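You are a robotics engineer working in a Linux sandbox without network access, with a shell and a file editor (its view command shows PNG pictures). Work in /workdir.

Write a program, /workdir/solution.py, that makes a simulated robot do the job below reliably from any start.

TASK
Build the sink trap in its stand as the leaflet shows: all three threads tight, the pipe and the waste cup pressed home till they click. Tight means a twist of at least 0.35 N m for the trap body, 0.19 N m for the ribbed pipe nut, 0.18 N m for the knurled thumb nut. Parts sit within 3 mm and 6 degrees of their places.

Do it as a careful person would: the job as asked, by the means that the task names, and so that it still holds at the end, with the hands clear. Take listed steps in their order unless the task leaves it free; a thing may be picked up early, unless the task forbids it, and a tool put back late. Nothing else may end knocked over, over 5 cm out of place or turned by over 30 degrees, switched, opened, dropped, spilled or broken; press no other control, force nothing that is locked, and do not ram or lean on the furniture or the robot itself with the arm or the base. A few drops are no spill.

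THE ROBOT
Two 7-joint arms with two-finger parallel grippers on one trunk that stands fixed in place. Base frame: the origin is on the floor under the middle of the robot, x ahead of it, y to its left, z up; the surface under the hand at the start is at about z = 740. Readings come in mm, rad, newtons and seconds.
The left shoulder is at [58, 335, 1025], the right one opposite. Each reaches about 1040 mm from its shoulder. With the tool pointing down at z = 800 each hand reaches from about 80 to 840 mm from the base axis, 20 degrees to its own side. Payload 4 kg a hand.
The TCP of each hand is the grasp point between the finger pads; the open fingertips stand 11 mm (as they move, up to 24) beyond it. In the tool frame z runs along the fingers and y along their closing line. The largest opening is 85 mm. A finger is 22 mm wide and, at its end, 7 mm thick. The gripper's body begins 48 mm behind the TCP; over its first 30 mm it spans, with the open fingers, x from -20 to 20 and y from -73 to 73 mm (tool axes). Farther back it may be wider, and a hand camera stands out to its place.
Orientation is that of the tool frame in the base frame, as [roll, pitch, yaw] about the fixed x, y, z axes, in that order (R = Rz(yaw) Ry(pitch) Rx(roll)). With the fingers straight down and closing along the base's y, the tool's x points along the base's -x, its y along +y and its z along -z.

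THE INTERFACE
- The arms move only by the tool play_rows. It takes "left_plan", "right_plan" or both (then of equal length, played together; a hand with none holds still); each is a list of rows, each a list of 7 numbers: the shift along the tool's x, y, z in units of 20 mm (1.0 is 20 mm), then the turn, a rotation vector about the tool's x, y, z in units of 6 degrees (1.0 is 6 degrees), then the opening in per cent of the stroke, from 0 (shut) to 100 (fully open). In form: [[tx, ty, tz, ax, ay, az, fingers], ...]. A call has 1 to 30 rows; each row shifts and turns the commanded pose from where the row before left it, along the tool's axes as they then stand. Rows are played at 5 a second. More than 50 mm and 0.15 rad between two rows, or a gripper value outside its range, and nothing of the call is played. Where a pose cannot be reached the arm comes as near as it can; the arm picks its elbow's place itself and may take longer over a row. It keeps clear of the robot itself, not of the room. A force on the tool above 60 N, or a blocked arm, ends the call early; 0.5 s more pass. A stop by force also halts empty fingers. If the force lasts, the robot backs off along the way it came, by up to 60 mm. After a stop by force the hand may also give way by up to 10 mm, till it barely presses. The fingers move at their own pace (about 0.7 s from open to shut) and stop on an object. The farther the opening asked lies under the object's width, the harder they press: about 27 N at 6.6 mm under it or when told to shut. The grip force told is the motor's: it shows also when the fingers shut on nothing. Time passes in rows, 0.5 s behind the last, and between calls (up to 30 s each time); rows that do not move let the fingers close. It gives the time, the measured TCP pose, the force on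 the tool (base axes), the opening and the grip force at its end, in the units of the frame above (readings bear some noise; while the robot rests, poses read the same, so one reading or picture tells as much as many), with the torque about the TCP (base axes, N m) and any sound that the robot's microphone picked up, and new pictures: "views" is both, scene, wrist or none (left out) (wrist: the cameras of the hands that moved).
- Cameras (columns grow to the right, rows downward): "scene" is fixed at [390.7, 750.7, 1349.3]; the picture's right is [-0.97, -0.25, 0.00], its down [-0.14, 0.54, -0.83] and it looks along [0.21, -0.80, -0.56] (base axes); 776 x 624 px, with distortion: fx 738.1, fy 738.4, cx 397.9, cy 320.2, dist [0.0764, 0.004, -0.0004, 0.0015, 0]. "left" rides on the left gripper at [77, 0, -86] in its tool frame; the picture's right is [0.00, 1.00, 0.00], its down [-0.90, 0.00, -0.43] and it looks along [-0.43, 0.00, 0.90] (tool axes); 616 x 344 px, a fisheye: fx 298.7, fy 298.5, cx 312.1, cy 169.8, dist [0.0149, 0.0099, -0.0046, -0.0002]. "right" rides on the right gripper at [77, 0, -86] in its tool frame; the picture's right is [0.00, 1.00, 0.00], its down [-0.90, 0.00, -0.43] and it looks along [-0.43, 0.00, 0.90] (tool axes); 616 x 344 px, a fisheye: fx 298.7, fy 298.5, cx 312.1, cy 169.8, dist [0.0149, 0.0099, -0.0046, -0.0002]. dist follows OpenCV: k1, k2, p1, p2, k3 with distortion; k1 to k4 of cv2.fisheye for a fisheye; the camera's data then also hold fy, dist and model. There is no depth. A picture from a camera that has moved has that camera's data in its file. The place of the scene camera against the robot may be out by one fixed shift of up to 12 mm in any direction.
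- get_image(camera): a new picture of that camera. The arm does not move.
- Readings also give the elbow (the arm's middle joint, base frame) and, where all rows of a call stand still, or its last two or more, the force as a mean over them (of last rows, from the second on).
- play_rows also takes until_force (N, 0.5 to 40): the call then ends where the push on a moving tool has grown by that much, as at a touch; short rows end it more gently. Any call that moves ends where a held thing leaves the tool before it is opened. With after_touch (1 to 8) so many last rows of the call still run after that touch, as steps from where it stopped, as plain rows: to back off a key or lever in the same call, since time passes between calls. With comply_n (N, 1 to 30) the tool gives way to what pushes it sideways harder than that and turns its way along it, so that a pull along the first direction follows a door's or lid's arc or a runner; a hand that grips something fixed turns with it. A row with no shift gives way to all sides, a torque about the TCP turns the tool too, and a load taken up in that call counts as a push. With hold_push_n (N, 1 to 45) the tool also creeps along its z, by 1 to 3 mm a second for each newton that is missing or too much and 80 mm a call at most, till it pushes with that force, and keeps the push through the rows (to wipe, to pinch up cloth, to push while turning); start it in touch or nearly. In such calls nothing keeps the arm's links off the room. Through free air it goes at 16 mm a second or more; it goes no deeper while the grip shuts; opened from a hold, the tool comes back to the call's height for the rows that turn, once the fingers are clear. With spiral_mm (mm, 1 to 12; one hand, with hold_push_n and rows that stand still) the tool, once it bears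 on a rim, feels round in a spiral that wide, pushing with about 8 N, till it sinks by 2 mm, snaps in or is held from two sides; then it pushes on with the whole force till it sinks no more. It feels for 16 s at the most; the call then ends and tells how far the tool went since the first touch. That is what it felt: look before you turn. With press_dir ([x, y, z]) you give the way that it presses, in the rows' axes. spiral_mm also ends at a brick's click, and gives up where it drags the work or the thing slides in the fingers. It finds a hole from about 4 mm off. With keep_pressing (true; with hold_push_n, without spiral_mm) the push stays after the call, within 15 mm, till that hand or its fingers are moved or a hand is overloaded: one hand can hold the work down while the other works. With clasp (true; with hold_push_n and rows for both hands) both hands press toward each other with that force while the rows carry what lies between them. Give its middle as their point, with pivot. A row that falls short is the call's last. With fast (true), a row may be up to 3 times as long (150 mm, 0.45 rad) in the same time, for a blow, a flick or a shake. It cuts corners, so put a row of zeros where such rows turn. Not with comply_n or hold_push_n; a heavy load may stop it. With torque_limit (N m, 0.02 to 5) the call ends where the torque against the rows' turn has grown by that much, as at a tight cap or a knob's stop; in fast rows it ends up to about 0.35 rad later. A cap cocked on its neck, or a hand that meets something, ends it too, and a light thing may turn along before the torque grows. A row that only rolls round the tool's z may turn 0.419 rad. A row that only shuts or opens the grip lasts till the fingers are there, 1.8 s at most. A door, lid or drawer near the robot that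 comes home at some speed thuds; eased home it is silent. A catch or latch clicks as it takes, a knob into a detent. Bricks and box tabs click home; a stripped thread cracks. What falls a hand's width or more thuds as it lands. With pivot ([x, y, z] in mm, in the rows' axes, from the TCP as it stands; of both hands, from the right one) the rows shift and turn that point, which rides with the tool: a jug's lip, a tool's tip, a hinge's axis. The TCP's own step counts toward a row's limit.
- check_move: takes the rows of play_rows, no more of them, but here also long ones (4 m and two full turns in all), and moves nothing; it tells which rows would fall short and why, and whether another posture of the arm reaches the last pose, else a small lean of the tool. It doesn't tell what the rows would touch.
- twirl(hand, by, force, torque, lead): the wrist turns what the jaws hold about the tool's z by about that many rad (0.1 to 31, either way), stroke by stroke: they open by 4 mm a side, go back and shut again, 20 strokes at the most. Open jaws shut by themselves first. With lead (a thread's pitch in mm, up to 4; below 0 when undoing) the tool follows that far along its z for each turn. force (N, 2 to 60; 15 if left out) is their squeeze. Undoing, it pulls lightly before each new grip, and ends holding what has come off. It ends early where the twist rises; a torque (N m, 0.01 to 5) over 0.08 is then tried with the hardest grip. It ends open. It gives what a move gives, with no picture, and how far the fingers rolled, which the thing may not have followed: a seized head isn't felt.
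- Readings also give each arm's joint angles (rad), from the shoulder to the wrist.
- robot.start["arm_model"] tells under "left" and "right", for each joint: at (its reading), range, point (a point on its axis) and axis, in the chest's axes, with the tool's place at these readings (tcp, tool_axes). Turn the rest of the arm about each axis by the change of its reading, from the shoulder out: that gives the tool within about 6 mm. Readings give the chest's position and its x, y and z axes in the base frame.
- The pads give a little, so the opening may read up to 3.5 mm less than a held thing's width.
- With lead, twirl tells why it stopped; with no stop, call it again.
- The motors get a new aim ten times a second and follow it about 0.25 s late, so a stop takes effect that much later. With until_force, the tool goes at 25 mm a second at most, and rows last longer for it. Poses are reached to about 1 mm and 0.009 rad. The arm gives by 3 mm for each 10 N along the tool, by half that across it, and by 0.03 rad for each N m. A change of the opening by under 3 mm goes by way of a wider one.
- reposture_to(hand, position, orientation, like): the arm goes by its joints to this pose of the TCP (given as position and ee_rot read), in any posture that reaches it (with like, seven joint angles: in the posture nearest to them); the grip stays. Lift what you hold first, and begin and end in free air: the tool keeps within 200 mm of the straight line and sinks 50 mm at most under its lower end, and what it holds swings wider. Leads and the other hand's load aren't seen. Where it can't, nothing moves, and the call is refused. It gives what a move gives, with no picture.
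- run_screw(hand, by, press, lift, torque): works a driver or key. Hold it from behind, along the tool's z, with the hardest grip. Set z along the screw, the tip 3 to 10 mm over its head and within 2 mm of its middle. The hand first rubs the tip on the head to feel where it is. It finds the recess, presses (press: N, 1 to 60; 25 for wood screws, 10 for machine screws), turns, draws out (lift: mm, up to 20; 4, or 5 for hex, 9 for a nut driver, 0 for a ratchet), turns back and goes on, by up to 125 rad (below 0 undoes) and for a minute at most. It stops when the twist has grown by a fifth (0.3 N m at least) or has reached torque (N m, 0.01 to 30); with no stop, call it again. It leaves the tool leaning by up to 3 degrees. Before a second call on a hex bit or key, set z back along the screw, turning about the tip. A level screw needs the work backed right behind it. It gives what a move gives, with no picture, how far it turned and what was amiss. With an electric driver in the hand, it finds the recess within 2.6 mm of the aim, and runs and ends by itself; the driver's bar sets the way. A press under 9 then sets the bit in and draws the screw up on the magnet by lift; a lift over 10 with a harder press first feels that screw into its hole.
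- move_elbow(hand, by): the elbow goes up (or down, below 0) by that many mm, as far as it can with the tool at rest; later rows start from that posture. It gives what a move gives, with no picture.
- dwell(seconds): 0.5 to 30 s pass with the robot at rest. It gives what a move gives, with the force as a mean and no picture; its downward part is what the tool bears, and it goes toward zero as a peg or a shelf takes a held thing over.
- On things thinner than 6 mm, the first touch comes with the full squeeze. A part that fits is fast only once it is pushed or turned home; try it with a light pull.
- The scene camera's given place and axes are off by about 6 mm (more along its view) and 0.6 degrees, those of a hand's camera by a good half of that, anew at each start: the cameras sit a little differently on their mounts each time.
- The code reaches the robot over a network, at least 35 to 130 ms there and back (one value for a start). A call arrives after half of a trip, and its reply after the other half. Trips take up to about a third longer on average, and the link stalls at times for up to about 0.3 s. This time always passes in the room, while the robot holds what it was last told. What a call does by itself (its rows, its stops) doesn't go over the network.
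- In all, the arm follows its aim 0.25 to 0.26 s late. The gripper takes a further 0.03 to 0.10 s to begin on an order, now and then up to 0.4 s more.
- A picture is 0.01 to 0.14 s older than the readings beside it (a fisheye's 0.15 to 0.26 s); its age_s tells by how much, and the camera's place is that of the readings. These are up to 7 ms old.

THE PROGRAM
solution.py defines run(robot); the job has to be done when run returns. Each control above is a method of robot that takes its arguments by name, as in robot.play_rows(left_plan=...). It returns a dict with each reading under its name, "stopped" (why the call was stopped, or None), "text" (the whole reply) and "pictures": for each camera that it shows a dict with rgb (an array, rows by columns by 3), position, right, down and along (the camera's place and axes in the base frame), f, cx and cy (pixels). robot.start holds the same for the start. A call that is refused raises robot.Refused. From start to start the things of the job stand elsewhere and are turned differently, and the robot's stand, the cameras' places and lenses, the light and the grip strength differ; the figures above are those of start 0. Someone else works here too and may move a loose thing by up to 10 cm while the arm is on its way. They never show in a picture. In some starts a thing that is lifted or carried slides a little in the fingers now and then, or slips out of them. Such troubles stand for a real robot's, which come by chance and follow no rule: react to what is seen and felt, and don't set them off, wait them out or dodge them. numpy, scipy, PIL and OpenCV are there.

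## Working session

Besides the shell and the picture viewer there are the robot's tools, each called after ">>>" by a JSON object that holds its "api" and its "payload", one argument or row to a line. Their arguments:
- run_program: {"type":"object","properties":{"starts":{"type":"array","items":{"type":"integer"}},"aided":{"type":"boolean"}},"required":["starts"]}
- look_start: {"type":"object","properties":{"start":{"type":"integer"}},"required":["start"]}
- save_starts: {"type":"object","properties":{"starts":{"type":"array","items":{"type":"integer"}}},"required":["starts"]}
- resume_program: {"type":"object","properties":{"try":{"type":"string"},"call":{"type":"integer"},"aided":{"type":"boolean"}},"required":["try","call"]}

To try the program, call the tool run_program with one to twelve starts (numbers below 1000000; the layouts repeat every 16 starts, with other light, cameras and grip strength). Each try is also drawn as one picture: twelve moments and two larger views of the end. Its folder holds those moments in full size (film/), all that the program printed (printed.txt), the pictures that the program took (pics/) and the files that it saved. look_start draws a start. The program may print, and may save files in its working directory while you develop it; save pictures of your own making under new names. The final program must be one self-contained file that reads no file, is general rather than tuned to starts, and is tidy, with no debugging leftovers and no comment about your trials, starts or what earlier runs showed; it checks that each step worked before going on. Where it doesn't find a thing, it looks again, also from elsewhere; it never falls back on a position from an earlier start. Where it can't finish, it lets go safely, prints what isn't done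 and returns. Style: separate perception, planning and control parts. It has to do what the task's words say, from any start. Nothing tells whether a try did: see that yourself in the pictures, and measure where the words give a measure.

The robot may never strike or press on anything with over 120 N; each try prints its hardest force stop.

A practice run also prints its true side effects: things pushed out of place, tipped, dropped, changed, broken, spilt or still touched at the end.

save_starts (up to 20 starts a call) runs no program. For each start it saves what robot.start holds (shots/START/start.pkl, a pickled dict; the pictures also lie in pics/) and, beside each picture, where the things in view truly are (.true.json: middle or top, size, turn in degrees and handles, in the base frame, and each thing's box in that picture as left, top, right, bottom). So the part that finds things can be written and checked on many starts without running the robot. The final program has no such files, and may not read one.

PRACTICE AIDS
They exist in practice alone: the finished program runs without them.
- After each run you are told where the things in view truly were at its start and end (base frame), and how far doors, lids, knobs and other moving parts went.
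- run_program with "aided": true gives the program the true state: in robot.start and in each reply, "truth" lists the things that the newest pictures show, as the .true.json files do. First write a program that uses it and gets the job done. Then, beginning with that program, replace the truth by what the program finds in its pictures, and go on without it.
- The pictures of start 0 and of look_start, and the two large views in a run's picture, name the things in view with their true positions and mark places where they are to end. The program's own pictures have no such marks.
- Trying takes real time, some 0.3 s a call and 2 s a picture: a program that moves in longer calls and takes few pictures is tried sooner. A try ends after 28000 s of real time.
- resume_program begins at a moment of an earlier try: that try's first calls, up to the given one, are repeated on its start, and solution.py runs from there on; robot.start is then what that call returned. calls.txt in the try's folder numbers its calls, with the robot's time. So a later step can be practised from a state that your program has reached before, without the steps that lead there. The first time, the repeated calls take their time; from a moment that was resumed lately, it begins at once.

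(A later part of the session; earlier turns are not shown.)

```bash
cd /workdir && cat src/i_job*
```

```text
# ---------------------------------------------------------------- the job: looking

def survey(rig, shift=0.0):
    """Pictures of the whole table from both hands."""
    views = []
    for x, y, z, yaw, lean in [(650, 130, 1025, 170, 22), (650, 330, 1025, 170, 22), (450, 330, 1050, 45, 0),
                               (430, 120, 1050, 5, 0)]:
        views += rig.look_from({arm: Pose(np.array([x - shift, (y + shift) * arm.side, z - shift / 3]),
                                          (yaw + shift / 2) * arm.side, (lean, 0)) for arm in rig.world.arms})
    go_home(rig, *rig.world.arms)
    return views


def locate(rig, parts, views=None):
    """Looks for these parts in the pictures, then over the whole table, then again from other places."""
    world = rig.world
    for part in parts:
        world.places.pop(part, None)
    for shift in ([None] if views else []) + [0, 45]:
        missing = [part for part in parts if part not in world.places]
        if missing:
            seen = views if shift is None else survey(rig, shift)
            world.places.update(find_parts(seen, world.room, missing, world.others()))
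    report("located", *parts)  #dev


def calibrate(rig):
    """Each hand looks at a seal from all round, which tells how its camera really sits."""
    world = rig.world
    targets = {world.left: BOWL_SEAL, world.right: GASKET}
    for _ in range(3):
        locate(rig, [seal for seal in targets.values() if seal not in world.places])
        poses = {arm: calibration_poses(world, arm, world.places[seal].p)
                 for arm, seal in targets.items() if seal in world.places}
        views = [view for goals in zip(*poses.values()) for view in rig.look_from(dict(zip(poses, goals)))]
        for arm in poses:
            seal = targets[arm]
            place = fit_mount([view for view in views if view.mount is arm.mount], world.room, seal,
                              world.places.pop(seal), world.others())
            if place:
                world.places[targets.pop(arm)] = place
        if not targets:
            return
    raise Trouble("the cameras could not be set")


def take_stock(rig):
    world = rig.world
    for arm in world.arms:
        rig.reposture(arm, arm.home)
    views = survey(rig)
    world.room = find_room(views)
    locate(rig, PARTS, views)
    calibrate(rig)
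    world.room = refit_room(views, world.room)


def look_at_tower(rig, arm, pose, part, within=3):
    """Finds that built part exactly, seen from the pose; a held part is found in the hand as well."""
    world = rig.world
    for yaw in (0, 50, -50):
        turned = pose.turned(yaw, world.places[part].p)
        if yaw and not arm.reaches(turned):
            continue
        view, = rig.look_from({arm: arm.drawn_in(turned)})
        others = world.others(part)
        if arm.part:
            arm.hold = find_in_hand(view, arm.part, arm.hold) or arm.hold
            others.append((arm.part, carried_by(arm.pose, arm.hold)))
        place = find_upright(view, part, world.places[part], others, within)
        if place:
            world.shift_tower(part, place)
            report("tower", part)  #dev
            return view
    find_tower(rig)
    raise Trouble(f"the {part.name} is not where it was built")


def find_tower(rig):
    """Looks for the stand over the whole table. An empty one that has been moved has to be set up anew."""
    world = rig.world
    stand = find_parts(survey(rig), world.room, [STAND], world.others(*world.built)).get(STAND)
    if stand and world.built == [STAND] and np.linalg.norm(stand.p - world.site.p) > 10:
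        world.places[STAND], world.built = stand, []
    elif stand:
        world.shift_tower(STAND, stand)
        world.site = replace(world.site, p=world.places[STAND].p)


# ---------------------------------------------------------------- the job: taking and setting down

def go_home(rig, *arms):
    for arm in arms:
        if np.linalg.norm(arm.pose.lean) > 70:
            rig.travel({arm: arm.level})
            rig.reposture(arm, arm.home)
    away = {arm: arm.home for arm in arms if effort(arm.pose, arm.home) > 15}
    if away:
        rig.travel(away)


def pick_up(rig, part, planner):
    """Looks at the part from close by and lifts it. Returns the arm, or None if the planner has no grasp."""
    world = rig.world
    for _ in range(5):
        if part not in world.places:
            locate(rig, [part])
        if part not in world.places:
            raise Trouble(f"the {part.name} is nowhere to be seen")
        grasp = planner(world, part, rig.can_reach)
        trace("grasp", part.name, grasp and (grasp.arm.name, grasp.pose, grasp.slant, grasp.opening))  #dev
        if grasp is None:
            return None
        arm = grasp.arm
        go_home(rig, world.other(arm))
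        arm.asked = grasp.opening
        views = [rig.look_from({arm: arm.drawn_in(grasp.pose.backed(back))})[0] for back in (110, 45)]
        place = find_again(views, world.room, part, world.places[part], world.others(part))
        if place is None:
            poses = searching_poses(world, arm, world.places[part].p)
            locate(rig, [part], [rig.look_from({arm: pose})[0] for pose in poses])
            continue
        world.places[part] = place
        report("close", part)  #dev
        grasp = planner(world, part, rig.can_reach)
        if grasp and grasp.arm is arm and effort(arm.pose, grasp.pose.backed(45)) < 200:
            take(rig, grasp)
            return arm
    raise Trouble(f"the {part.name} does not stay where it is seen")


def reach_in(rig, arm, pose, distance, within=0.6):
    """Comes to a pose along the fingers, and backs off if anything is in the way."""
    rig.align(arm, pose.backed(distance), within=1.0)
    if rig.feel(arm, pose, force=5, step=4):
        rig.move(arm, pose.backed(distance))
        raise Trouble(f"the {arm.name} hand met something")
    rig.align(arm, pose, within)


def take(rig, grasp):
    world, arm, part = rig.world, grasp.arm, grasp.part
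    arm.asked = grasp.opening
    reach_in(rig, arm, grasp.pose, 45, within=0.4 if part.is_seal else 0.6)
    rig.fingers(arm, 0)
    trace("  gripped", part.name, arm.opening, rig.read(arm, "finger_force"), arm.pose.p - grasp.pose.p, rig.read(arm, "force"))  #dev
    if abs(arm.opening - grasp.width) > (2 if part.is_seal else 4):
        let_go(rig, arm, grasp.opening)
        raise Trouble(f"the {part.name} was not gripped well")
    arm.part, arm.hold = part, centred(relative_to(arm.pose, world.places.pop(part)), grasp.hold, part)
    rig.move(arm, arm.drawn_in(arm.pose.moved(UP * 35)))
    report("lifted", part)  #dev


def let_go(rig, arm, opening, back=50):
    arm.part = None
    rig.fingers(arm, min(opening, 85))
    rig.move(arm, arm.drawn_in(arm.pose.backed(back)))


def set_down(rig, arm):
    """Sets the held part down on the table, feeling for it."""
    world, part = rig.world, arm.part
    for height in (35, 8):
        pose = plan_setting_down(world, arm, part, arm.hold, rig.can_reach)
        trace("set down", part.name, pose)  #dev
        if pose is None:
            raise Trouble(f"there is no place for the {part.name}")
        rig.travel({arm: pose.moved(UP * height)}, still=2)
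        if height > 10:
            arm.hold = find_in_hand(rig.look(arm), part, arm.hold) or arm.hold
    rig.feel(arm, pose.moved(-UP * 12), force=3, step=1.5)
    trace("  touched", arm.pose.p - pose.p)  #dev
    world.places[part] = world.room.settled(part, carried_by(arm.pose, arm.hold))
    let_go(rig, arm, GRIPS[part].openings[0])
    report("set down", part)  #dev


def empty_hands(rig):
    for arm in rig.world.arms:
        if arm.part:
            set_down(rig, arm)


def shift_part(rig, part):
    go_home(rig, *rig.world.arms)
    arm = pick_up(rig, part, plan_moving_grasp)
    if arm is None:
        raise Trouble(f"the {part.name} cannot be gripped where it lies")
    set_down(rig, arm)
    return arm


def fetch(rig, part):
    """Gets the part into a hand so that it can be built in, turning it up or bringing it nearer first if need be."""
    for _ in range(5):
        arm = pick_up(rig, part, plan_direct_grasp)
        if arm:
            return arm
        shift_part(rig, part)
    raise Trouble(f"the {part.name} does not come upright")


def set_up_stand(rig):
    """Clears a site that both hands reach, and puts the stand there."""
    world = rig.world
    empty_hands(rig)
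    if STAND not in world.places:
        locate(rig, [STAND])
    if STAND not in world.places:
        raise Trouble("the stand is nowhere to be seen")
    world.site, blocking = plan_site(world)
    trace("site", world.site.p, world.site.yaw, [part.name for part in blocking])  #dev
    for part in blocking:
        shift_part(rig, part)
    if not np.allclose(world.site.p, world.places[STAND].p):
        shift_part(rig, STAND)
    stand = world.places[STAND]
    world.places[STAND] = world.room.rest(STAND, turn(UP * stand.yaw), stand.p)
    world.built.append(STAND)


# ---------------------------------------------------------------- the job: putting a part on the trap

def line_up(rig, arm, offset=(0, 0, 0)):
    """Brings the held part just over the trap, on its axis. Returns the pose in which it would be seated."""
    world, part = rig.world, arm.part
    for looked in (False, True):
        pose = plan_building(world, arm, part, arm.hold)
        if pose is None:
            set_down(rig, arm)
            raise Trouble(f"the {part.name} cannot be built in as it is held")
        rise = world.top() - world.seat(part).p[2]
        if not looked:
            look_at_tower(rig, arm, pose.moved(UP * (rise + 25) + heading(pose.yaw) * 55), GOES_ON[part])
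    pose = pose.moved(turn(UP * pose.yaw) @ offset)
    rig.move(arm, pose.moved(UP * (rise + 25)), pose.moved(UP * (rise + 7)))
    rig.align(arm, pose.moved(UP * (rise + 7)))
    report("lined up", part, GOES_ON[part])  #dev
    return pose


def insert(rig, arm):
    """Lowers the held part till it rests on its seat or thread; one that snaps is pressed till it clicks."""
    world, part = rig.world, arm.part
    rest = THREADS[part].travel if part in THREADS else 0
    for offset in [(0, 0, 0), (0, 0, 0), (1.6, 0, 0), (-1.6, 0, 0), (0, 1.4, 0), (0, -1.4, 0)]:
        seated = line_up(rig, arm, offset)
        over = arm.pose
        rig.heard("snap")
        rig.feel(arm, seated.moved(UP * (rest - 6)), force=4, step=2)
        trace("  first touch", arm.pose.p - seated.p, rig.read(arm, "force"), rig.sounds)  #dev
        if part in SNAPS and arm.pose.p[2] - seated.p[2] < 9:
            rig.feel(arm, arm.pose.moved(-UP * 12), force=9, step=1)
        gap = arm.pose.p[2] - seated.p[2] - rest
        trace("  inserted", part.name, "gap %.1f" % gap, rig.read(arm, "force"), rig.sounds)  #dev
        if rig.heard("snap") if part in SNAPS else gap < SEATED_WITHIN[part]:
            upright = turn(UP * carried_by(arm.pose, arm.hold).yaw)
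            world.add(part, Place(world.seat(part).at(rest), upright))
            leave_tower(rig, arm)
            if part is PIPE_NUT and gap > 2.5:
                tamp(rig, arm, part, arm.pose.yaw + 90, opening=36)
            return
        rig.move(arm, over.moved(UP * 10))
    set_down(rig, arm)
    raise Trouble(f"the {part.name} does not go in")


def lay_seal(rig, arm):
    """Lowers the pinched seal round its tube till the inner fingertip is at the rim, and lets it drop."""
    world, seal = rig.world, arm.part
    line_up(rig, arm)
    look_at_tower(rig, arm, arm.pose, GOES_ON[seal], within=0.8)
    low = laying_pose(world, arm, seal)
    rig.align(arm, low.moved(UP * 4.5), within=0.4)
    rig.align(arm, low, within=0.4)
    trace("  low", arm.pose.p - low.p, rig.read(arm, "force"), arm.hold, truly(seal), truly(GOES_ON[seal]))  #dev
    world.add(seal, world.seat(seal))
    let_go(rig, arm, GRIPS[seal].openings[0], back=30)
    report("released", seal, GOES_ON[seal])  #dev


def tamp(rig, arm, part, line, opening):
    """Slides the fingertips down beside the tube that the part is round, and so pushes the part down."""
    world, reach = rig.world, finger_reach(opening)
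    place, arm.asked = world.places[part], opening
    over = closing_along(arm, [*place.p[:2], world.top() + 8 + reach], line)
    rig.travel({arm: over.backed(20)})
    rig.align(arm, over)
    rig.feel(arm, over.at_height(part.highest(place) - 3 + reach), force=7, step=2)
    trace("  tamp", part.name, arm.pose.p[2] - reach - part.highest(place), rig.read(arm, "force"), arm.opening)  #dev
    rig.move(arm, over.backed(20))
    report("tamped", part, GOES_ON[part])  #dev


def centre_seal(rig, arm, seal, line):
    """Closes the fingers to the seal's width round the trap's axis, which eases the seal off the rim."""
    world, widths = rig.world, 2 * seal.radius + np.array([16, 12, 8, 4, -0.5])
    tips = world.rim(seal) - SEALS[seal].centred_at - 4
    low = closing_along(arm, [*world.places[seal].p[:2], tips + finger_reach(widths[0])], line)
    rise, arm.asked = world.top() + 12 - tips, widths[0]
    rig.travel({arm: low.backed(rise + 15)})
    reach_in(rig, arm, low, rise)
    rig.close_in_stages(arm, widths, rise=4)
    trace("  closed", arm.opening, rig.read(arm, "force"), rig.read(arm, "finger_force"))  #dev
    let_go(rig, arm, widths[0], back=rise + 15)
    report("centred", seal, GOES_ON[seal])  #dev


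def look_at_seal(rig, arm, seal):
    """Where the seal lies on the trap. One that is not there is taken off the list of what is built."""
    world, pose = rig.world, inspecting_pose(rig.world, arm)
    for yaw in (0, 60, -60):
        view, = rig.look_from({arm: arm.drawn_in(pose.turned(yaw, world.places[seal].p))})
        place = find_seal(view, seal, world.seat(seal), world.rim(seal), world.others(seal))
        if place:
            return place
    world.built.remove(seal)
    del world.places[seal]
    raise Trouble(f"the {seal.name} is not on the trap")


def bed_seal(rig, arm, seal):
    """Works the seal down till it is seen lying on its seat."""
    for tries in range(6):
        place = look_at_seal(rig, arm, seal)
        off = seal.middle(place) - seal.middle(rig.world.seat(seal))
        if np.linalg.norm(off[:2]) < 2.2 and off[2] < 2 and place.tilt < 3.5:
            return
        line = bearing(off + place.axis * seal.radius) + (0, 0, 45, -45, 90, 0)[tries]
        centre_seal(rig, arm, seal, line)
        if seal is PIPE_SEAL or tries:
            tamp(rig, arm, seal, line, SEALS[seal].tamping)
    raise Trouble(f"the {seal.name} does not lie flat")


def put_on(rig, part):
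    world = rig.world
    if STAND not in world.built:
        set_up_stand(rig)
    arm = next((arm for arm in world.arms if arm.part is part), None)
    if part not in world.built:
        arm = arm or fetch(rig, part)
        (lay_seal if part.is_seal else insert)(rig, arm)
    if part.is_seal:
        bed_seal(rig, arm or world.right, part)
    report("put on", part, GOES_ON[part])  #dev


# ---------------------------------------------------------------- the job: threads

def hold_tower(rig, part):
    """The left hand takes hold of the bowl or the cup from the side, so that it cannot turn."""
    world, arm = rig.world, rig.world.left
    pose = holding_pose(Place(np.array([*world.places[part].p[:2], world.places[STAND].p[2]]), world.site.R), part)
    go_home(rig, *world.arms)
    rig.fingers(arm, 85)
    rig.reposture(arm, arm.level)
    rig.travel({arm: pose.backed(80).at_height(max(pose.p[2] + 10, 900))})
    rig.travel({arm: pose.backed(80)})
    trace("  holder", rig.read(arm, "joint angles"), rig.read(arm, "elbow"))  #dev
    rig.move(arm, pose.backed(50))
    reach_in(rig, arm, pose, 50)
    rig.fingers(arm, 0)
    trace("  holding", arm.opening, rig.read(arm, "force"))  #dev
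    if abs(arm.opening - GRIPS[part].width) > 3.5:
        raise Trouble(f"the {part.name} is not held well")


def release_tower(rig):
    arm = rig.world.left
    let_go(rig, arm, 85, back=80)
    rig.travel({arm: arm.pose.at_height(max(arm.pose.p[2], 900))})
    go_home(rig, arm)


def grip_built(rig, arm, part, grip, yaw):
    """Grips a part of the trap from above."""
    world = rig.world
    pose = Pose(world.places[part].at(grip.height - grip.depth + finger_reach(grip.width)), yaw)
    rise = world.top() + 12 + finger_reach(grip.width) - pose.p[2]
    arm.asked = grip.width + 16
    rig.travel({arm: pose.backed(rise)})
    reach_in(rig, arm, pose, rise)
    shut_on(rig, arm, grip)


def grip_barrel(rig, arm):
    """Grips the body's barrel to both sides of its outlet."""
    world = rig.world
    look_at_tower(rig, arm, inspecting_pose(world, arm), BODY)
    first = arm.above(world.places[BODY].p, FIRST_TWIST).yaw
    grip_built(rig, arm, BODY, BARREL, first - (first - world.places[BODY].yaw) % 180)


def leave_tower(rig, arm):
    """Lets go of the trap and rises clear of it."""
    let_go(rig, arm, arm.opening + 16, back=rig.world.top() + 45 - arm.pose.p[2])


def shut_on(rig, arm, grip):
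    rig.fingers(arm, 0)
    trace("  shut", arm.opening, rig.read(arm, "finger_force"), rig.read(arm, "force"), rig.read(arm, "moment"), rig.sounds)  #dev
    if abs(arm.opening - grip.width) > 3.5:
        raise Trouble("the part to be turned is not between the fingers")


def wind_back(rig, arm, part):
    """Opens, turns back to the start of a stroke and grips again."""
    start = arm.above([*rig.world.places[part].p[:2], arm.pose.p[2]], FIRST_TWIST)
    rig.fingers(arm, GRIPS[part].width + 13)
    rig.roll(arm, arm.pose.yaw - start.yaw, pace=22)
    rig.align(arm, start, within=0.6)
    shut_on(rig, arm, GRIPS[part])


def stroke(rig, arm, part, angle, pace, limit):
    """One clockwise stroke with a light push. Returns whether the twist reached the limit."""
    world, thread = rig.world, THREADS[part]
    angle = min(angle, rig.turning_room(arm))
    height = arm.pose.p[2]  #dev
    turned, stiff = rig.roll(arm, angle, pace, hold_push_n=3, torque_limit=limit)
    place = world.places[part].turned(turn(-UP * turned), world.places[part].p)
    world.places[part] = place.moved(UP * max(-thread.pitch * turned / 360, world.seat(part).p[2] - place.p[2]))
    trace("  stroke %.0f/%.0f" % (turned, angle), stiff, "dz %.1f" % (arm.pose.p[2] - height), rig.read(arm, "force"), rig.read(arm, "moment"), arm.opening, rig.sounds, truly(part))  #dev
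    return stiff


def run_down(rig, arm, part):
    """Spins the part down its thread, to just short of where it stiffens."""
    world, thread, stiff, stalls = rig.world, THREADS[part], False, 0
    grip_built(rig, arm, part, GRIPS[part], arm.above(world.places[part].p, FIRST_TWIST).yaw)
    while world.turning_left(part) > thread.ramp + 35 and stalls < 2:
        if stiff or rig.turning_room(arm) < 30:
            wind_back(rig, arm, part)
        stiff = stroke(rig, arm, part, world.turning_left(part) - thread.ramp - 25, 12, 0.7 * thread.tight)
        stalls += stiff


def twist_home(rig, arm, part):
    """Turns the part slowly, each time with a fresh grip, till the twist reaches its limit. Returns whether it did."""
    for _ in range(8):
        if part is BODY:
            leave_tower(rig, arm)
            grip_barrel(rig, arm)
        else:
            wind_back(rig, arm, part)
        if stroke(rig, arm, part, 90, 3, THREADS[part].limit):
            return True
    return False


def tighten(rig, part):
    """The left hand holds the trap while the right one screws the part down till it is tight."""
    world, arm = rig.world, rig.world.right
    hold_tower(rig, CUP if part is THUMB_NUT else BOWL)
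    look_at_tower(rig, arm, inspecting_pose(world, arm), PIPE if part is PIPE_NUT else part)
    run_down(rig, arm, part)
    tight = twist_home(rig, arm, part)
    leave_tower(rig, arm)
    release_tower(rig)
    trace("  turning left %.0f" % world.turning_left(part))  #dev
    if not tight:
        raise Trouble(f"the {part.name} does not come tight")
    if world.turning_left(part) > 270:
        raise Trouble(f"the {part.name} binds before it is down")
    world.places[part] = replace(world.places[part], p=world.seat(part).p)


def aim_outlet(rig):
    """Turns the trap in its stand till the outlet lies along it, as the leaflet shows."""
    world, arm = rig.world, rig.world.right
    for _ in range(4):
        pose = outlet_pose(world, arm)
        view = look_at_tower(rig, arm, pose, BODY)
        stand = find_upright(view, STAND, world.places[STAND], world.others(STAND)) or world.places[STAND]
        world.places[STAND] = replace(world.places[STAND], R=stand.R)
        error = wrap(world.places[BODY].yaw - stand.yaw, 180)
        trace("outlet off by %.1f" % error, truly(BODY), truly(STAND))  #dev
        if abs(error) < 2.5:
            return
        top = world.built[-1]
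        grip_built(rig, arm, top, GRIPS[top], arm.above(stand.p, 180 - error / 2).yaw)
        turned, _ = rig.roll(arm, error, pace=6)
        leave_tower(rig, arm)
        world.places[BODY] = world.places[BODY].turned(turn(-UP * turned), world.places[BODY].p)
    raise Trouble("the outlet does not stay along the stand")


def press_tower(rig):
    """Presses on the finished trap, which takes both snaps home and tells its height."""
    world, arm = rig.world, rig.world.right
    look_at_tower(rig, arm, inspecting_pose(world, arm), THUMB_NUT)
    arm.asked = 6.0
    top = arm.above(world.places[THUMB_NUT].at(THUMB_NUT.height + finger_reach(arm.asked)))
    rig.travel({arm: top.backed(14)})
    rig.feel(arm, top.backed(-8), force=9, step=1)
    gap = arm.pose.p[2] - top.p[2]
    trace("pressed %.1f" % gap, rig.read(arm, "force"), rig.sounds)  #dev
    rig.move(arm, top.backed(30))
    arm.asked = 85.0
    if gap > 3:
        raise Trouble("the trap stands higher than it should")


# ---------------------------------------------------------------- the job

def steps():
    """The leaflet's steps: what each is to achieve, the function that does it, and its arguments."""
    yield "find the parts", take_stock, ()
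    yield "set up the stand", set_up_stand, ()
    for part in PARTS[1:]:
        yield f"put on the {part.name}", put_on, (part,)
        if part in THREADS:
            yield f"tighten the {part.name}", tighten, (part,)
        if part in (BODY, THUMB_NUT):
            yield "turn the outlet along the stand", aim_outlet, ()
    yield "press the snaps home", press_tower, ()


def recover(rig):
    """Frees hands that grip the trap and takes the empty ones clear, so that a step can be tried again."""
    world = rig.world
    rig.wait(2)
    for arm in (world.right, world.left):
        if arm.part is None:
            let_go(rig, arm, arm.opening + 16, back=70 if effort(arm.pose, arm.home) > 15 else 0)
            go_home(rig, arm)


def attempt(rig, aim, step, arguments):
    """Tries a step a few times. Returns whether it worked."""
    for _ in range(4):
        try:
            trace("==", aim)  #dev
            step(rig, *arguments)
            return True
        except (Trouble, rig.robot.Refused) as trouble:
            print(f"While trying to {aim}: {trouble}.")
            with suppress(Trouble, rig.robot.Refused):
                recover(rig)
    return False


def stand_clear(rig):
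    empty_hands(rig)
    go_home(rig, *rig.world.arms)


def run(robot):
    rig, todo = Rig(robot, World()), list(steps())
    while todo and attempt(rig, *todo[0]):
        todo.pop(0)
    attempt(rig, "take the hands clear", stand_clear, ())
    print("Not done: " + "; ".join(aim for aim, _, _ in todo) if todo else "The trap is built.")
```

```bash
cd /workdir && cat src/a_head.py src/c_geom.py src/d_parts.py
```

```text
"""Builds the sink trap in its stand.

Parts of this file: the parts' shapes, geometry, perception, planning, control, the job.
Lengths are in mm, angles in degrees and forces in newtons, all in the base frame.
"""
import heapq
import itertools
from contextlib import suppress
from dataclasses import dataclass, field, replace
from functools import cache, cached_property

import cv2
import numpy as np
from scipy import ndimage
from scipy.optimize import linear_sum_assignment
from scipy.spatial.transform import Rotation

UP = np.array([0.0, 0.0, 1.0])


class Trouble(Exception):
    """A step did not come out as planned."""


# ---------------------------------------------------------------- geometry

def unit(v):
    v = np.asarray(v, float)
    return v / np.maximum(np.linalg.norm(v, axis=-1, keepdims=True), 1e-9)


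def turn(rotvec):
    """The rotation matrix of a rotation vector in degrees."""
    return cv2.Rodrigues(np.radians(np.asarray(rotvec, float)))[0]


def heading(angle):
    a = np.radians(angle)
    return np.stack([np.cos(a), np.sin(a), np.zeros_like(a)], -1)


def bearing(v):
    return float(np.degrees(np.arctan2(v[1], v[0])))


def wrap(angle, period=360.0):
    return (angle + period / 2) % period - period / 2


def angle_between(a, b):
    return float(np.degrees(np.arccos(np.clip(unit(a) @ unit(b), -1, 1))))


def swing(a, b):
    """The shortest rotation that takes direction a to direction b."""
    normal = np.cross(a, b)
    if np.linalg.norm(normal) < 1e-9:
        normal = np.cross(a, [1.0, 0.3, 0.0])
    return turn(unit(normal) * angle_between(a, b))


FINGERS_DOWN = np.diag([-1.0, 1.0, -1.0])


@dataclass(frozen=True)
class Pose:
    """A hand's pose: fingers down, turned by yaw (not wrapped), then leaned towards `lean`."""
    p: np.ndarray
    yaw: float
    lean: tuple = (0.0, 0.0)

    @cached_property
    def R(self):
        return turn([self.lean[1], -self.lean[0], 0]) @ turn(UP * self.yaw) @ FINGERS_DOWN

    @staticmethod
    def of(p, R, near_yaw):
        lean = unit(R[:2, 2]) * angle_between(R[:, 2], -UP)
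        flat = turn([lean[1], -lean[0], 0]).T @ R @ FINGERS_DOWN
        return Pose(np.array(p, float), near_yaw + wrap(bearing(flat[:, 0]) - near_yaw), tuple(lean))

    def moved(self, shift):
        return replace(self, p=self.p + shift)

    def backed(self, distance):
        return self.moved(-self.R[:, 2] * distance)

    def at_height(self, z):
        return self.moved(UP * (z - self.p[2]))

    def turned(self, angle, about):
        """Turned about the upright through a point."""
        R = turn(UP * angle)
        return Pose(about + R @ (self.p - about), self.yaw + angle, tuple(R[:2, :2] @ self.lean))

    def towards(self, other, share):
        lean = np.add(self.lean, np.subtract(other.lean, self.lean) * share)
        return Pose(self.p + (other.p - self.p) * share, self.yaw + (other.yaw - self.yaw) * share, tuple(lean))


def finger_reach(opening):
    """How far the fingertips stand beyond the TCP: they swing forward as they close."""
    return 57.15 * np.sqrt(1 - ((opening / 2 - 5) / 57.15) ** 2) - 32.5


@dataclass(frozen=True)
class Place:
    """Where a thing is: the middle of its foot and its axes, z being the leaflet's up."""
    p: np.ndarray
    R: np.ndarray = field(default_factory=lambda: np.eye(3))

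    @property
    def axis(self):
        return self.R[:, 2]

    @property
    def tilt(self):
        return angle_between(self.axis, UP)

    @property
    def yaw(self):
        return bearing(self.R[:, 0])

    def at(self, height):
        return self.p + self.axis * height

    def moved(self, shift):
        return Place(self.p + shift, self.R)

    def turned(self, R, about):
        return Place(about + R @ (self.p - about), R @ self.R)


def from_frame(frame, points):
    return np.asarray(points, float) @ frame.R.T + frame.p


def into_frame(frame, points):
    return (np.asarray(points, float) - frame.p) @ frame.R


def carried_by(frame, place):
    return Place(from_frame(frame, place.p), frame.R @ place.R)


def relative_to(frame, place):
    return Place(into_frame(frame, place.p), frame.R.T @ place.R)


class Lathe:
    """A solid of revolution. Its profile, (radius, height), runs up the outside and down the inside."""
    GRAIN, BORDER = 0.25, 12.0

    def __init__(self, profile, frame=None, band=()):
        self.profile = np.array(profile, float)
        self.frame = frame or Place(np.zeros(3))
        self.band = band
        self.high = self.profile.max(0) + self.BORDER
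        self.low = np.array([0.0, self.profile[:, 1].min() - self.BORDER])
        solid = np.zeros(np.rint((self.high - self.low) / self.GRAIN).astype(int)[::-1] + 1, np.uint8)
        cv2.fillPoly(solid, [np.rint((self.profile - self.low) / self.GRAIN * 16).astype(np.int32)], 1, shift=4)
        outside, inside = (ndimage.distance_transform_edt(solid == v) for v in (0, 1))
        self.field = (outside - np.maximum(inside - 1, 0)) * self.GRAIN

    def distance(self, points):
        q = into_frame(self.frame, points)
        flat = np.stack([np.hypot(q[..., 0], q[..., 1]), q[..., 2]], -1)
        near = np.clip(flat, self.low, self.high)
        cell = np.rint((near - self.low) / self.GRAIN).astype(int)
        return self.field[cell[..., 1], cell[..., 0]] + np.linalg.norm(flat - near, axis=-1)

    def edges(self, eye, spacing):
        """The rims and the outline as seen from `eye`: points, steps along them, and the way out of the solid."""
        eye, found = into_frame(self.frame, eye), []
        sides = np.roll(self.profile, -1, 0) - self.profile
        faces = unit(sides)[:, ::-1] * [1, -1]
        for (r, h), below, above in zip(self.profile, np.roll(faces, 1, 0), faces):
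            a = np.linspace(0, 360, int(2 * np.pi * r / spacing), endpoint=False)
            sight = np.stack([heading(a) @ eye - r, np.full(len(a), eye[2] - h)], 1)
            outline = (sight @ below) * (sight @ above) < 0
            out = (heading(a) * (below + above)[0] + UP * (below + above)[1]) * outline[:, None]
            rim = np.stack([heading(a) * r + UP * h, heading(a + 90), out], 1)
            found.append(rim[outline | (below @ above < 0.4)])
        for (r, h), inward in zip(self.band, (UP, -UP)):
            a = np.linspace(0, 360, int(2 * np.pi * r / spacing), endpoint=False)
            found.append(np.stack([heading(a) * r + UP * h, heading(a + 90), np.tile(inward, (len(a), 1))], 1))
        for start, side, (out, up) in zip(self.profile, sides, faces):
            cosine = (out * start[0] + up * (start[1] - eye[2])) / max(out * np.hypot(*eye[:2]), 1e-6)
            if out > 0.1 and abs(cosine) < 0.98:
                count = int(np.linalg.norm(side) / spacing)
                line = np.array([[start + side * (k + 0.5) / count, unit(side), (out, up)] for k in range(count)])
                for a in bearing(eye) + np.degrees(np.arccos(cosine)) * np.array([-1, 1]):
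                    found.append(line.reshape(-1, 3, 2) @ np.array([heading(a), UP]))
        points, along, out = np.vstack(found).swapaxes(0, 1)
        return from_frame(self.frame, points), along @ self.frame.R.T * spacing, out @ self.frame.R.T

    def circle(self, radius, height):
        return from_frame(self.frame, heading(np.arange(0, 360, 15)) * radius + UP * height)

    @cached_property
    def hulls(self):
        """Convex sets of points whose pictures together cover the outline."""
        return [np.vstack([self.circle(*a), self.circle(*b)])
                for a, b in zip(self.profile, self.profile[1:]) if b[1] > a[1]]

    @cached_property
    def bore(self):
        """The two ends of the hole that goes right through, if there is one."""
        top = self.profile[self.profile[:, 1] == self.profile[:, 1].max()][-1]
        return [self.circle(*top), self.circle(*self.profile[-1])] if self.profile[:, 0].min() > 0 else []


class Block:
    """A box between two corners."""
    bore = ()

    def __init__(self, low, high):
        self.middle, self.half = np.add(low, high) / 2, np.abs(np.subtract(high, low)) / 2

    def distance(self, points):
        gap = np.abs(points - self.middle) - self.half
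        return np.linalg.norm(np.maximum(gap, 0), axis=-1) + np.minimum(gap.max(-1), 0)

    def edges(self, eye, spacing):
        """The level edges, short of the rounded corners."""
        points, tangents = [], []
        for k, side, top in itertools.product((0, 1), (-1, 1), (-1, 1)):
            along = np.eye(3)[k]
            steps = np.arange(12 - self.half[k], self.half[k] - 12, 1.5 * spacing)
            points.append(self.middle + self.half * (side * np.eye(3)[1 - k] + top * UP) + np.outer(steps, along))
            tangents.append(np.tile(along, (len(steps), 1)))
        return np.vstack(points), np.vstack(tangents) * spacing, np.vstack(tangents) * 0

    def skin(self, spacing):
        counts = np.ceil(2 * self.half / spacing).astype(int) + 1
        grid = np.stack(np.meshgrid(*(np.linspace(-1, 1, n) for n in counts)), -1).reshape(-1, 3)
        return self.middle + self.half * grid[np.abs(grid).max(1) > 0.999]

    @cached_property
    def hulls(self):
        return [self.skin(40)]


# ---------------------------------------------------------------- the parts and the hand

@dataclass(frozen=True, eq=False)
class Part:
    name: str
    colour: str
    pieces: tuple

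    @cached_property
    def height(self):
        return self.skin[:, 2].max()

    @cached_property
    def radius(self):
        return self.pieces[0].profile[:, 0].max()

    def distance(self, place, points):
        local = into_frame(place, points)
        return np.min([piece.distance(local) for piece in self.pieces], 0)

    @property
    def round(self):
        return self not in (STAND, BODY)

    @property
    def is_seal(self):
        return self.height < 8

    @cached_property
    def skin(self):
        return np.unique(np.vstack([hull for piece in self.pieces for hull in piece.hulls]).round(3), axis=0)

    @cached_property
    def span(self):
        """How far it reaches from its middle."""
        return np.linalg.norm(self.skin - UP * self.height / 2, axis=1).max()

    def middle(self, place):
        return place.at(self.height / 2)

    def flipped(self, place):
        return place.turned(turn(place.R[:, 1] * 180), self.middle(place))

    def lowest(self, place):
        return from_frame(place, self.skin)[:, 2].min()

    def highest(self, place):
        return from_frame(place, self.skin)[:, 2].max()


OUTLET = Place(np.array([0.0, 0.0, 31.0]), turn([0, 90, 0]))
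STAND = Part("stand", "brown", (
    Lathe([(41, 20), (41, 42.5), (39.5, 44), (28.5, 44), (27.5, 20)]), Block((-75, -65, 0), (75, 65, 20))))
BOWL = Part("bowl", "white", (
    Lathe([(0, 0), (24, 0), (27, 3), (27, 41), (29.7, 44.7), (29.7, 50), (24, 50), (24, 60.5), (22.5, 62),
           (20.4, 62), (20.4, 5), (0, 5)]),))
BOWL_SEAL = Part("bowl seal", "black", (
    Lathe([(27, 0), (28.5, 0.5), (28.9, 2), (28.5, 3.5), (26.8, 4), (25.1, 3.5), (24.5, 2), (24.9, 0.6)]),))
BODY = Part("trap body", "white", (
    Lathe([(28.7, 0), (28.7, 49.7), (24, 55.3), (19, 55.3), (19, 68), (16.8, 68), (16.8, 42.3), (25, 42.3), (25, 0)]),
    Lathe([(16, 22), (16, 49.5), (13.5, 49.5), (13.5, 22)], OUTLET)))
PIPE = Part("inlet pipe", "white", (
    Lathe([(15.5, 0), (15.5, 78), (13.8, 78), (13.8, 0)], band=[(15.8, 68), (15.8, 71.2)]),))
PIPE_SEAL = Part("pipe seal", "red", (Lathe([(19.4, 0), (19.4, 5.5), (18.6, 6), (16.7, 6), (17, 0)]),))
PIPE_NUT = Part("pipe nut", "white", (
    Lathe([(24.5, 0), (24.5, 17.8), (23.2, 19.3), (16.3, 19.3), (16.3, 17.5), (20.8, 17.5), (20.8, 0)]),))
CUP = Part("waste cup", "grey", (
    Lathe([(19.4, 0), (19.4, 21.5), (28.6, 28.4), (28.6, 40.3), (21.8, 40.3), (21.8, 43), (19.9, 43), (19.9, 28),
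           (15.7, 20), (15.7, 0)]),
    Lathe([(0, 25), (3, 25), (3, 47), (1.5, 48.5), (0, 48.5)])))
GASKET = Part("sink gasket", "blue", (
    Lathe([(28.7, 0), (28.7, 4), (28.2, 4.5), (23.6, 4.5), (23.2, 4), (23.2, 0)]),))
FLANGE = Part("waste flange", "grey", (
    Lathe([(0, 0), (17, 0), (19.3, 12), (29.6, 12), (29.6, 13.6), (27.7, 15), (18.5, 15), (16.8, 12.5), (16, 1.8),
           (0, 1.8)]),))
THUMB_NUT = Part("thumb nut", "grey", (
    Lathe([(0, 0), (9.6, 0), (9.6, 3.5), (6.2, 7), (6.2, 14), (14.2, 19.3), (14.2, 28.7), (12.6, 31), (0, 31)]),))
DRYING_BOARD = Part("drying board", "green", (Block((-155, -410, 0), (155, 410, 7)),))
PARTS = (STAND, BOWL, BOWL_SEAL, BODY, PIPE, PIPE_SEAL, PIPE_NUT, CUP, GASKET, FLANGE, THUMB_NUT)
LYING = {CUP: 72, FLANGE: 45, THUMB_NUT: 78}


def finger_blocks(opening):
    """The moving parts of a hand, in the tool frame."""
    tip, inner = finger_reach(opening), opening / 2
    return [Block((-half, side * near, tip - back), (half, side * far, tip - front))
            for side in (-1, 1)
            for half, near, far, front, back in [(11, inner, inner + 8, 0, 18), (11, inner, inner + 14, 18, 40),
                                                 (14, inner - 1, inner + 26, 40, 56),
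                                                 (20, inner / 2 + 2, inner / 2 + 50, 56, 85)]]


HAND_BLOCKS = [Block((-38, -38, -230), (38, 38, -75)), Block((-52, -15, -118), (-33, 15, -75)),
               Block((38, -17, -135), (99, 17, -76)), Block((35, -48, -160), (77, 48, -135)),
               Block((-20, -62, -95), (20, 62, -60))]


@dataclass(frozen=True)
class Room:
    """The table with its drying board and the walls, placed by the board's middle, and the leaflet."""
    middle: np.ndarray
    leaflet: Place

    TABLE_Z, BOARD_Z, RIB_Z = 740.0, 747.0, 754.0
    BOARD = np.array([155.0, 410.0])
    TABLE = np.array([[-415.0, -595.0], [385.0, 595.0]])
    RIBS = {BOWL_SEAL: (50, 160), PIPE_SEAL: (90, -150), GASKET: (-5, -270)}
    LEAFLET = Block((0, -212, -200), (305, 212, 0))

    def ground(self, points):
        """The height of what things stand on."""
        flat = points[..., :2] - self.middle
        height = np.where((np.abs(flat) < self.BOARD).all(-1), self.BOARD_Z, self.TABLE_Z)
        for seal, rib in self.RIBS.items():
            height = np.where((np.abs(flat - rib) < (seal.radius + 5, 6)).all(-1), self.RIB_Z, height)
        return height

    def on_table(self, points, border=0):
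        flat = points[..., :2] - self.middle
        return ((flat > self.TABLE[0] + border) & (flat < self.TABLE[1] - border)).all(-1)

    def rest(self, part, R, middle):
        """The part, turned by R, lowered to the ground with its middle over a point."""
        place = Place(np.array([*middle[:2], 0.0]) - R[:, 2] * part.height / 2, R)
        skin = from_frame(place, part.skin)
        return place.moved(UP * (self.ground(skin) - skin[:, 2]).max())

    def settled(self, part, place):
        """Where a part comes to rest that is let go in this place."""
        tilt = 0 if place.tilt < 45 else LYING.get(part, 90)
        axis = turn(heading(bearing(place.axis) + 90) * tilt) @ UP
        return self.rest(part, swing(place.axis, axis) @ place.R, part.middle(place))

    def distance(self, points):
        """How far points are from the leaflet and the walls."""
        flat = points[..., :2] - self.middle
        walls = np.minimum(flat[..., 1] - self.TABLE[0, 1], self.TABLE[1, 0] - flat[..., 0])
        return np.minimum(walls, self.LEAFLET.distance(into_frame(self.leaflet, points)))
```

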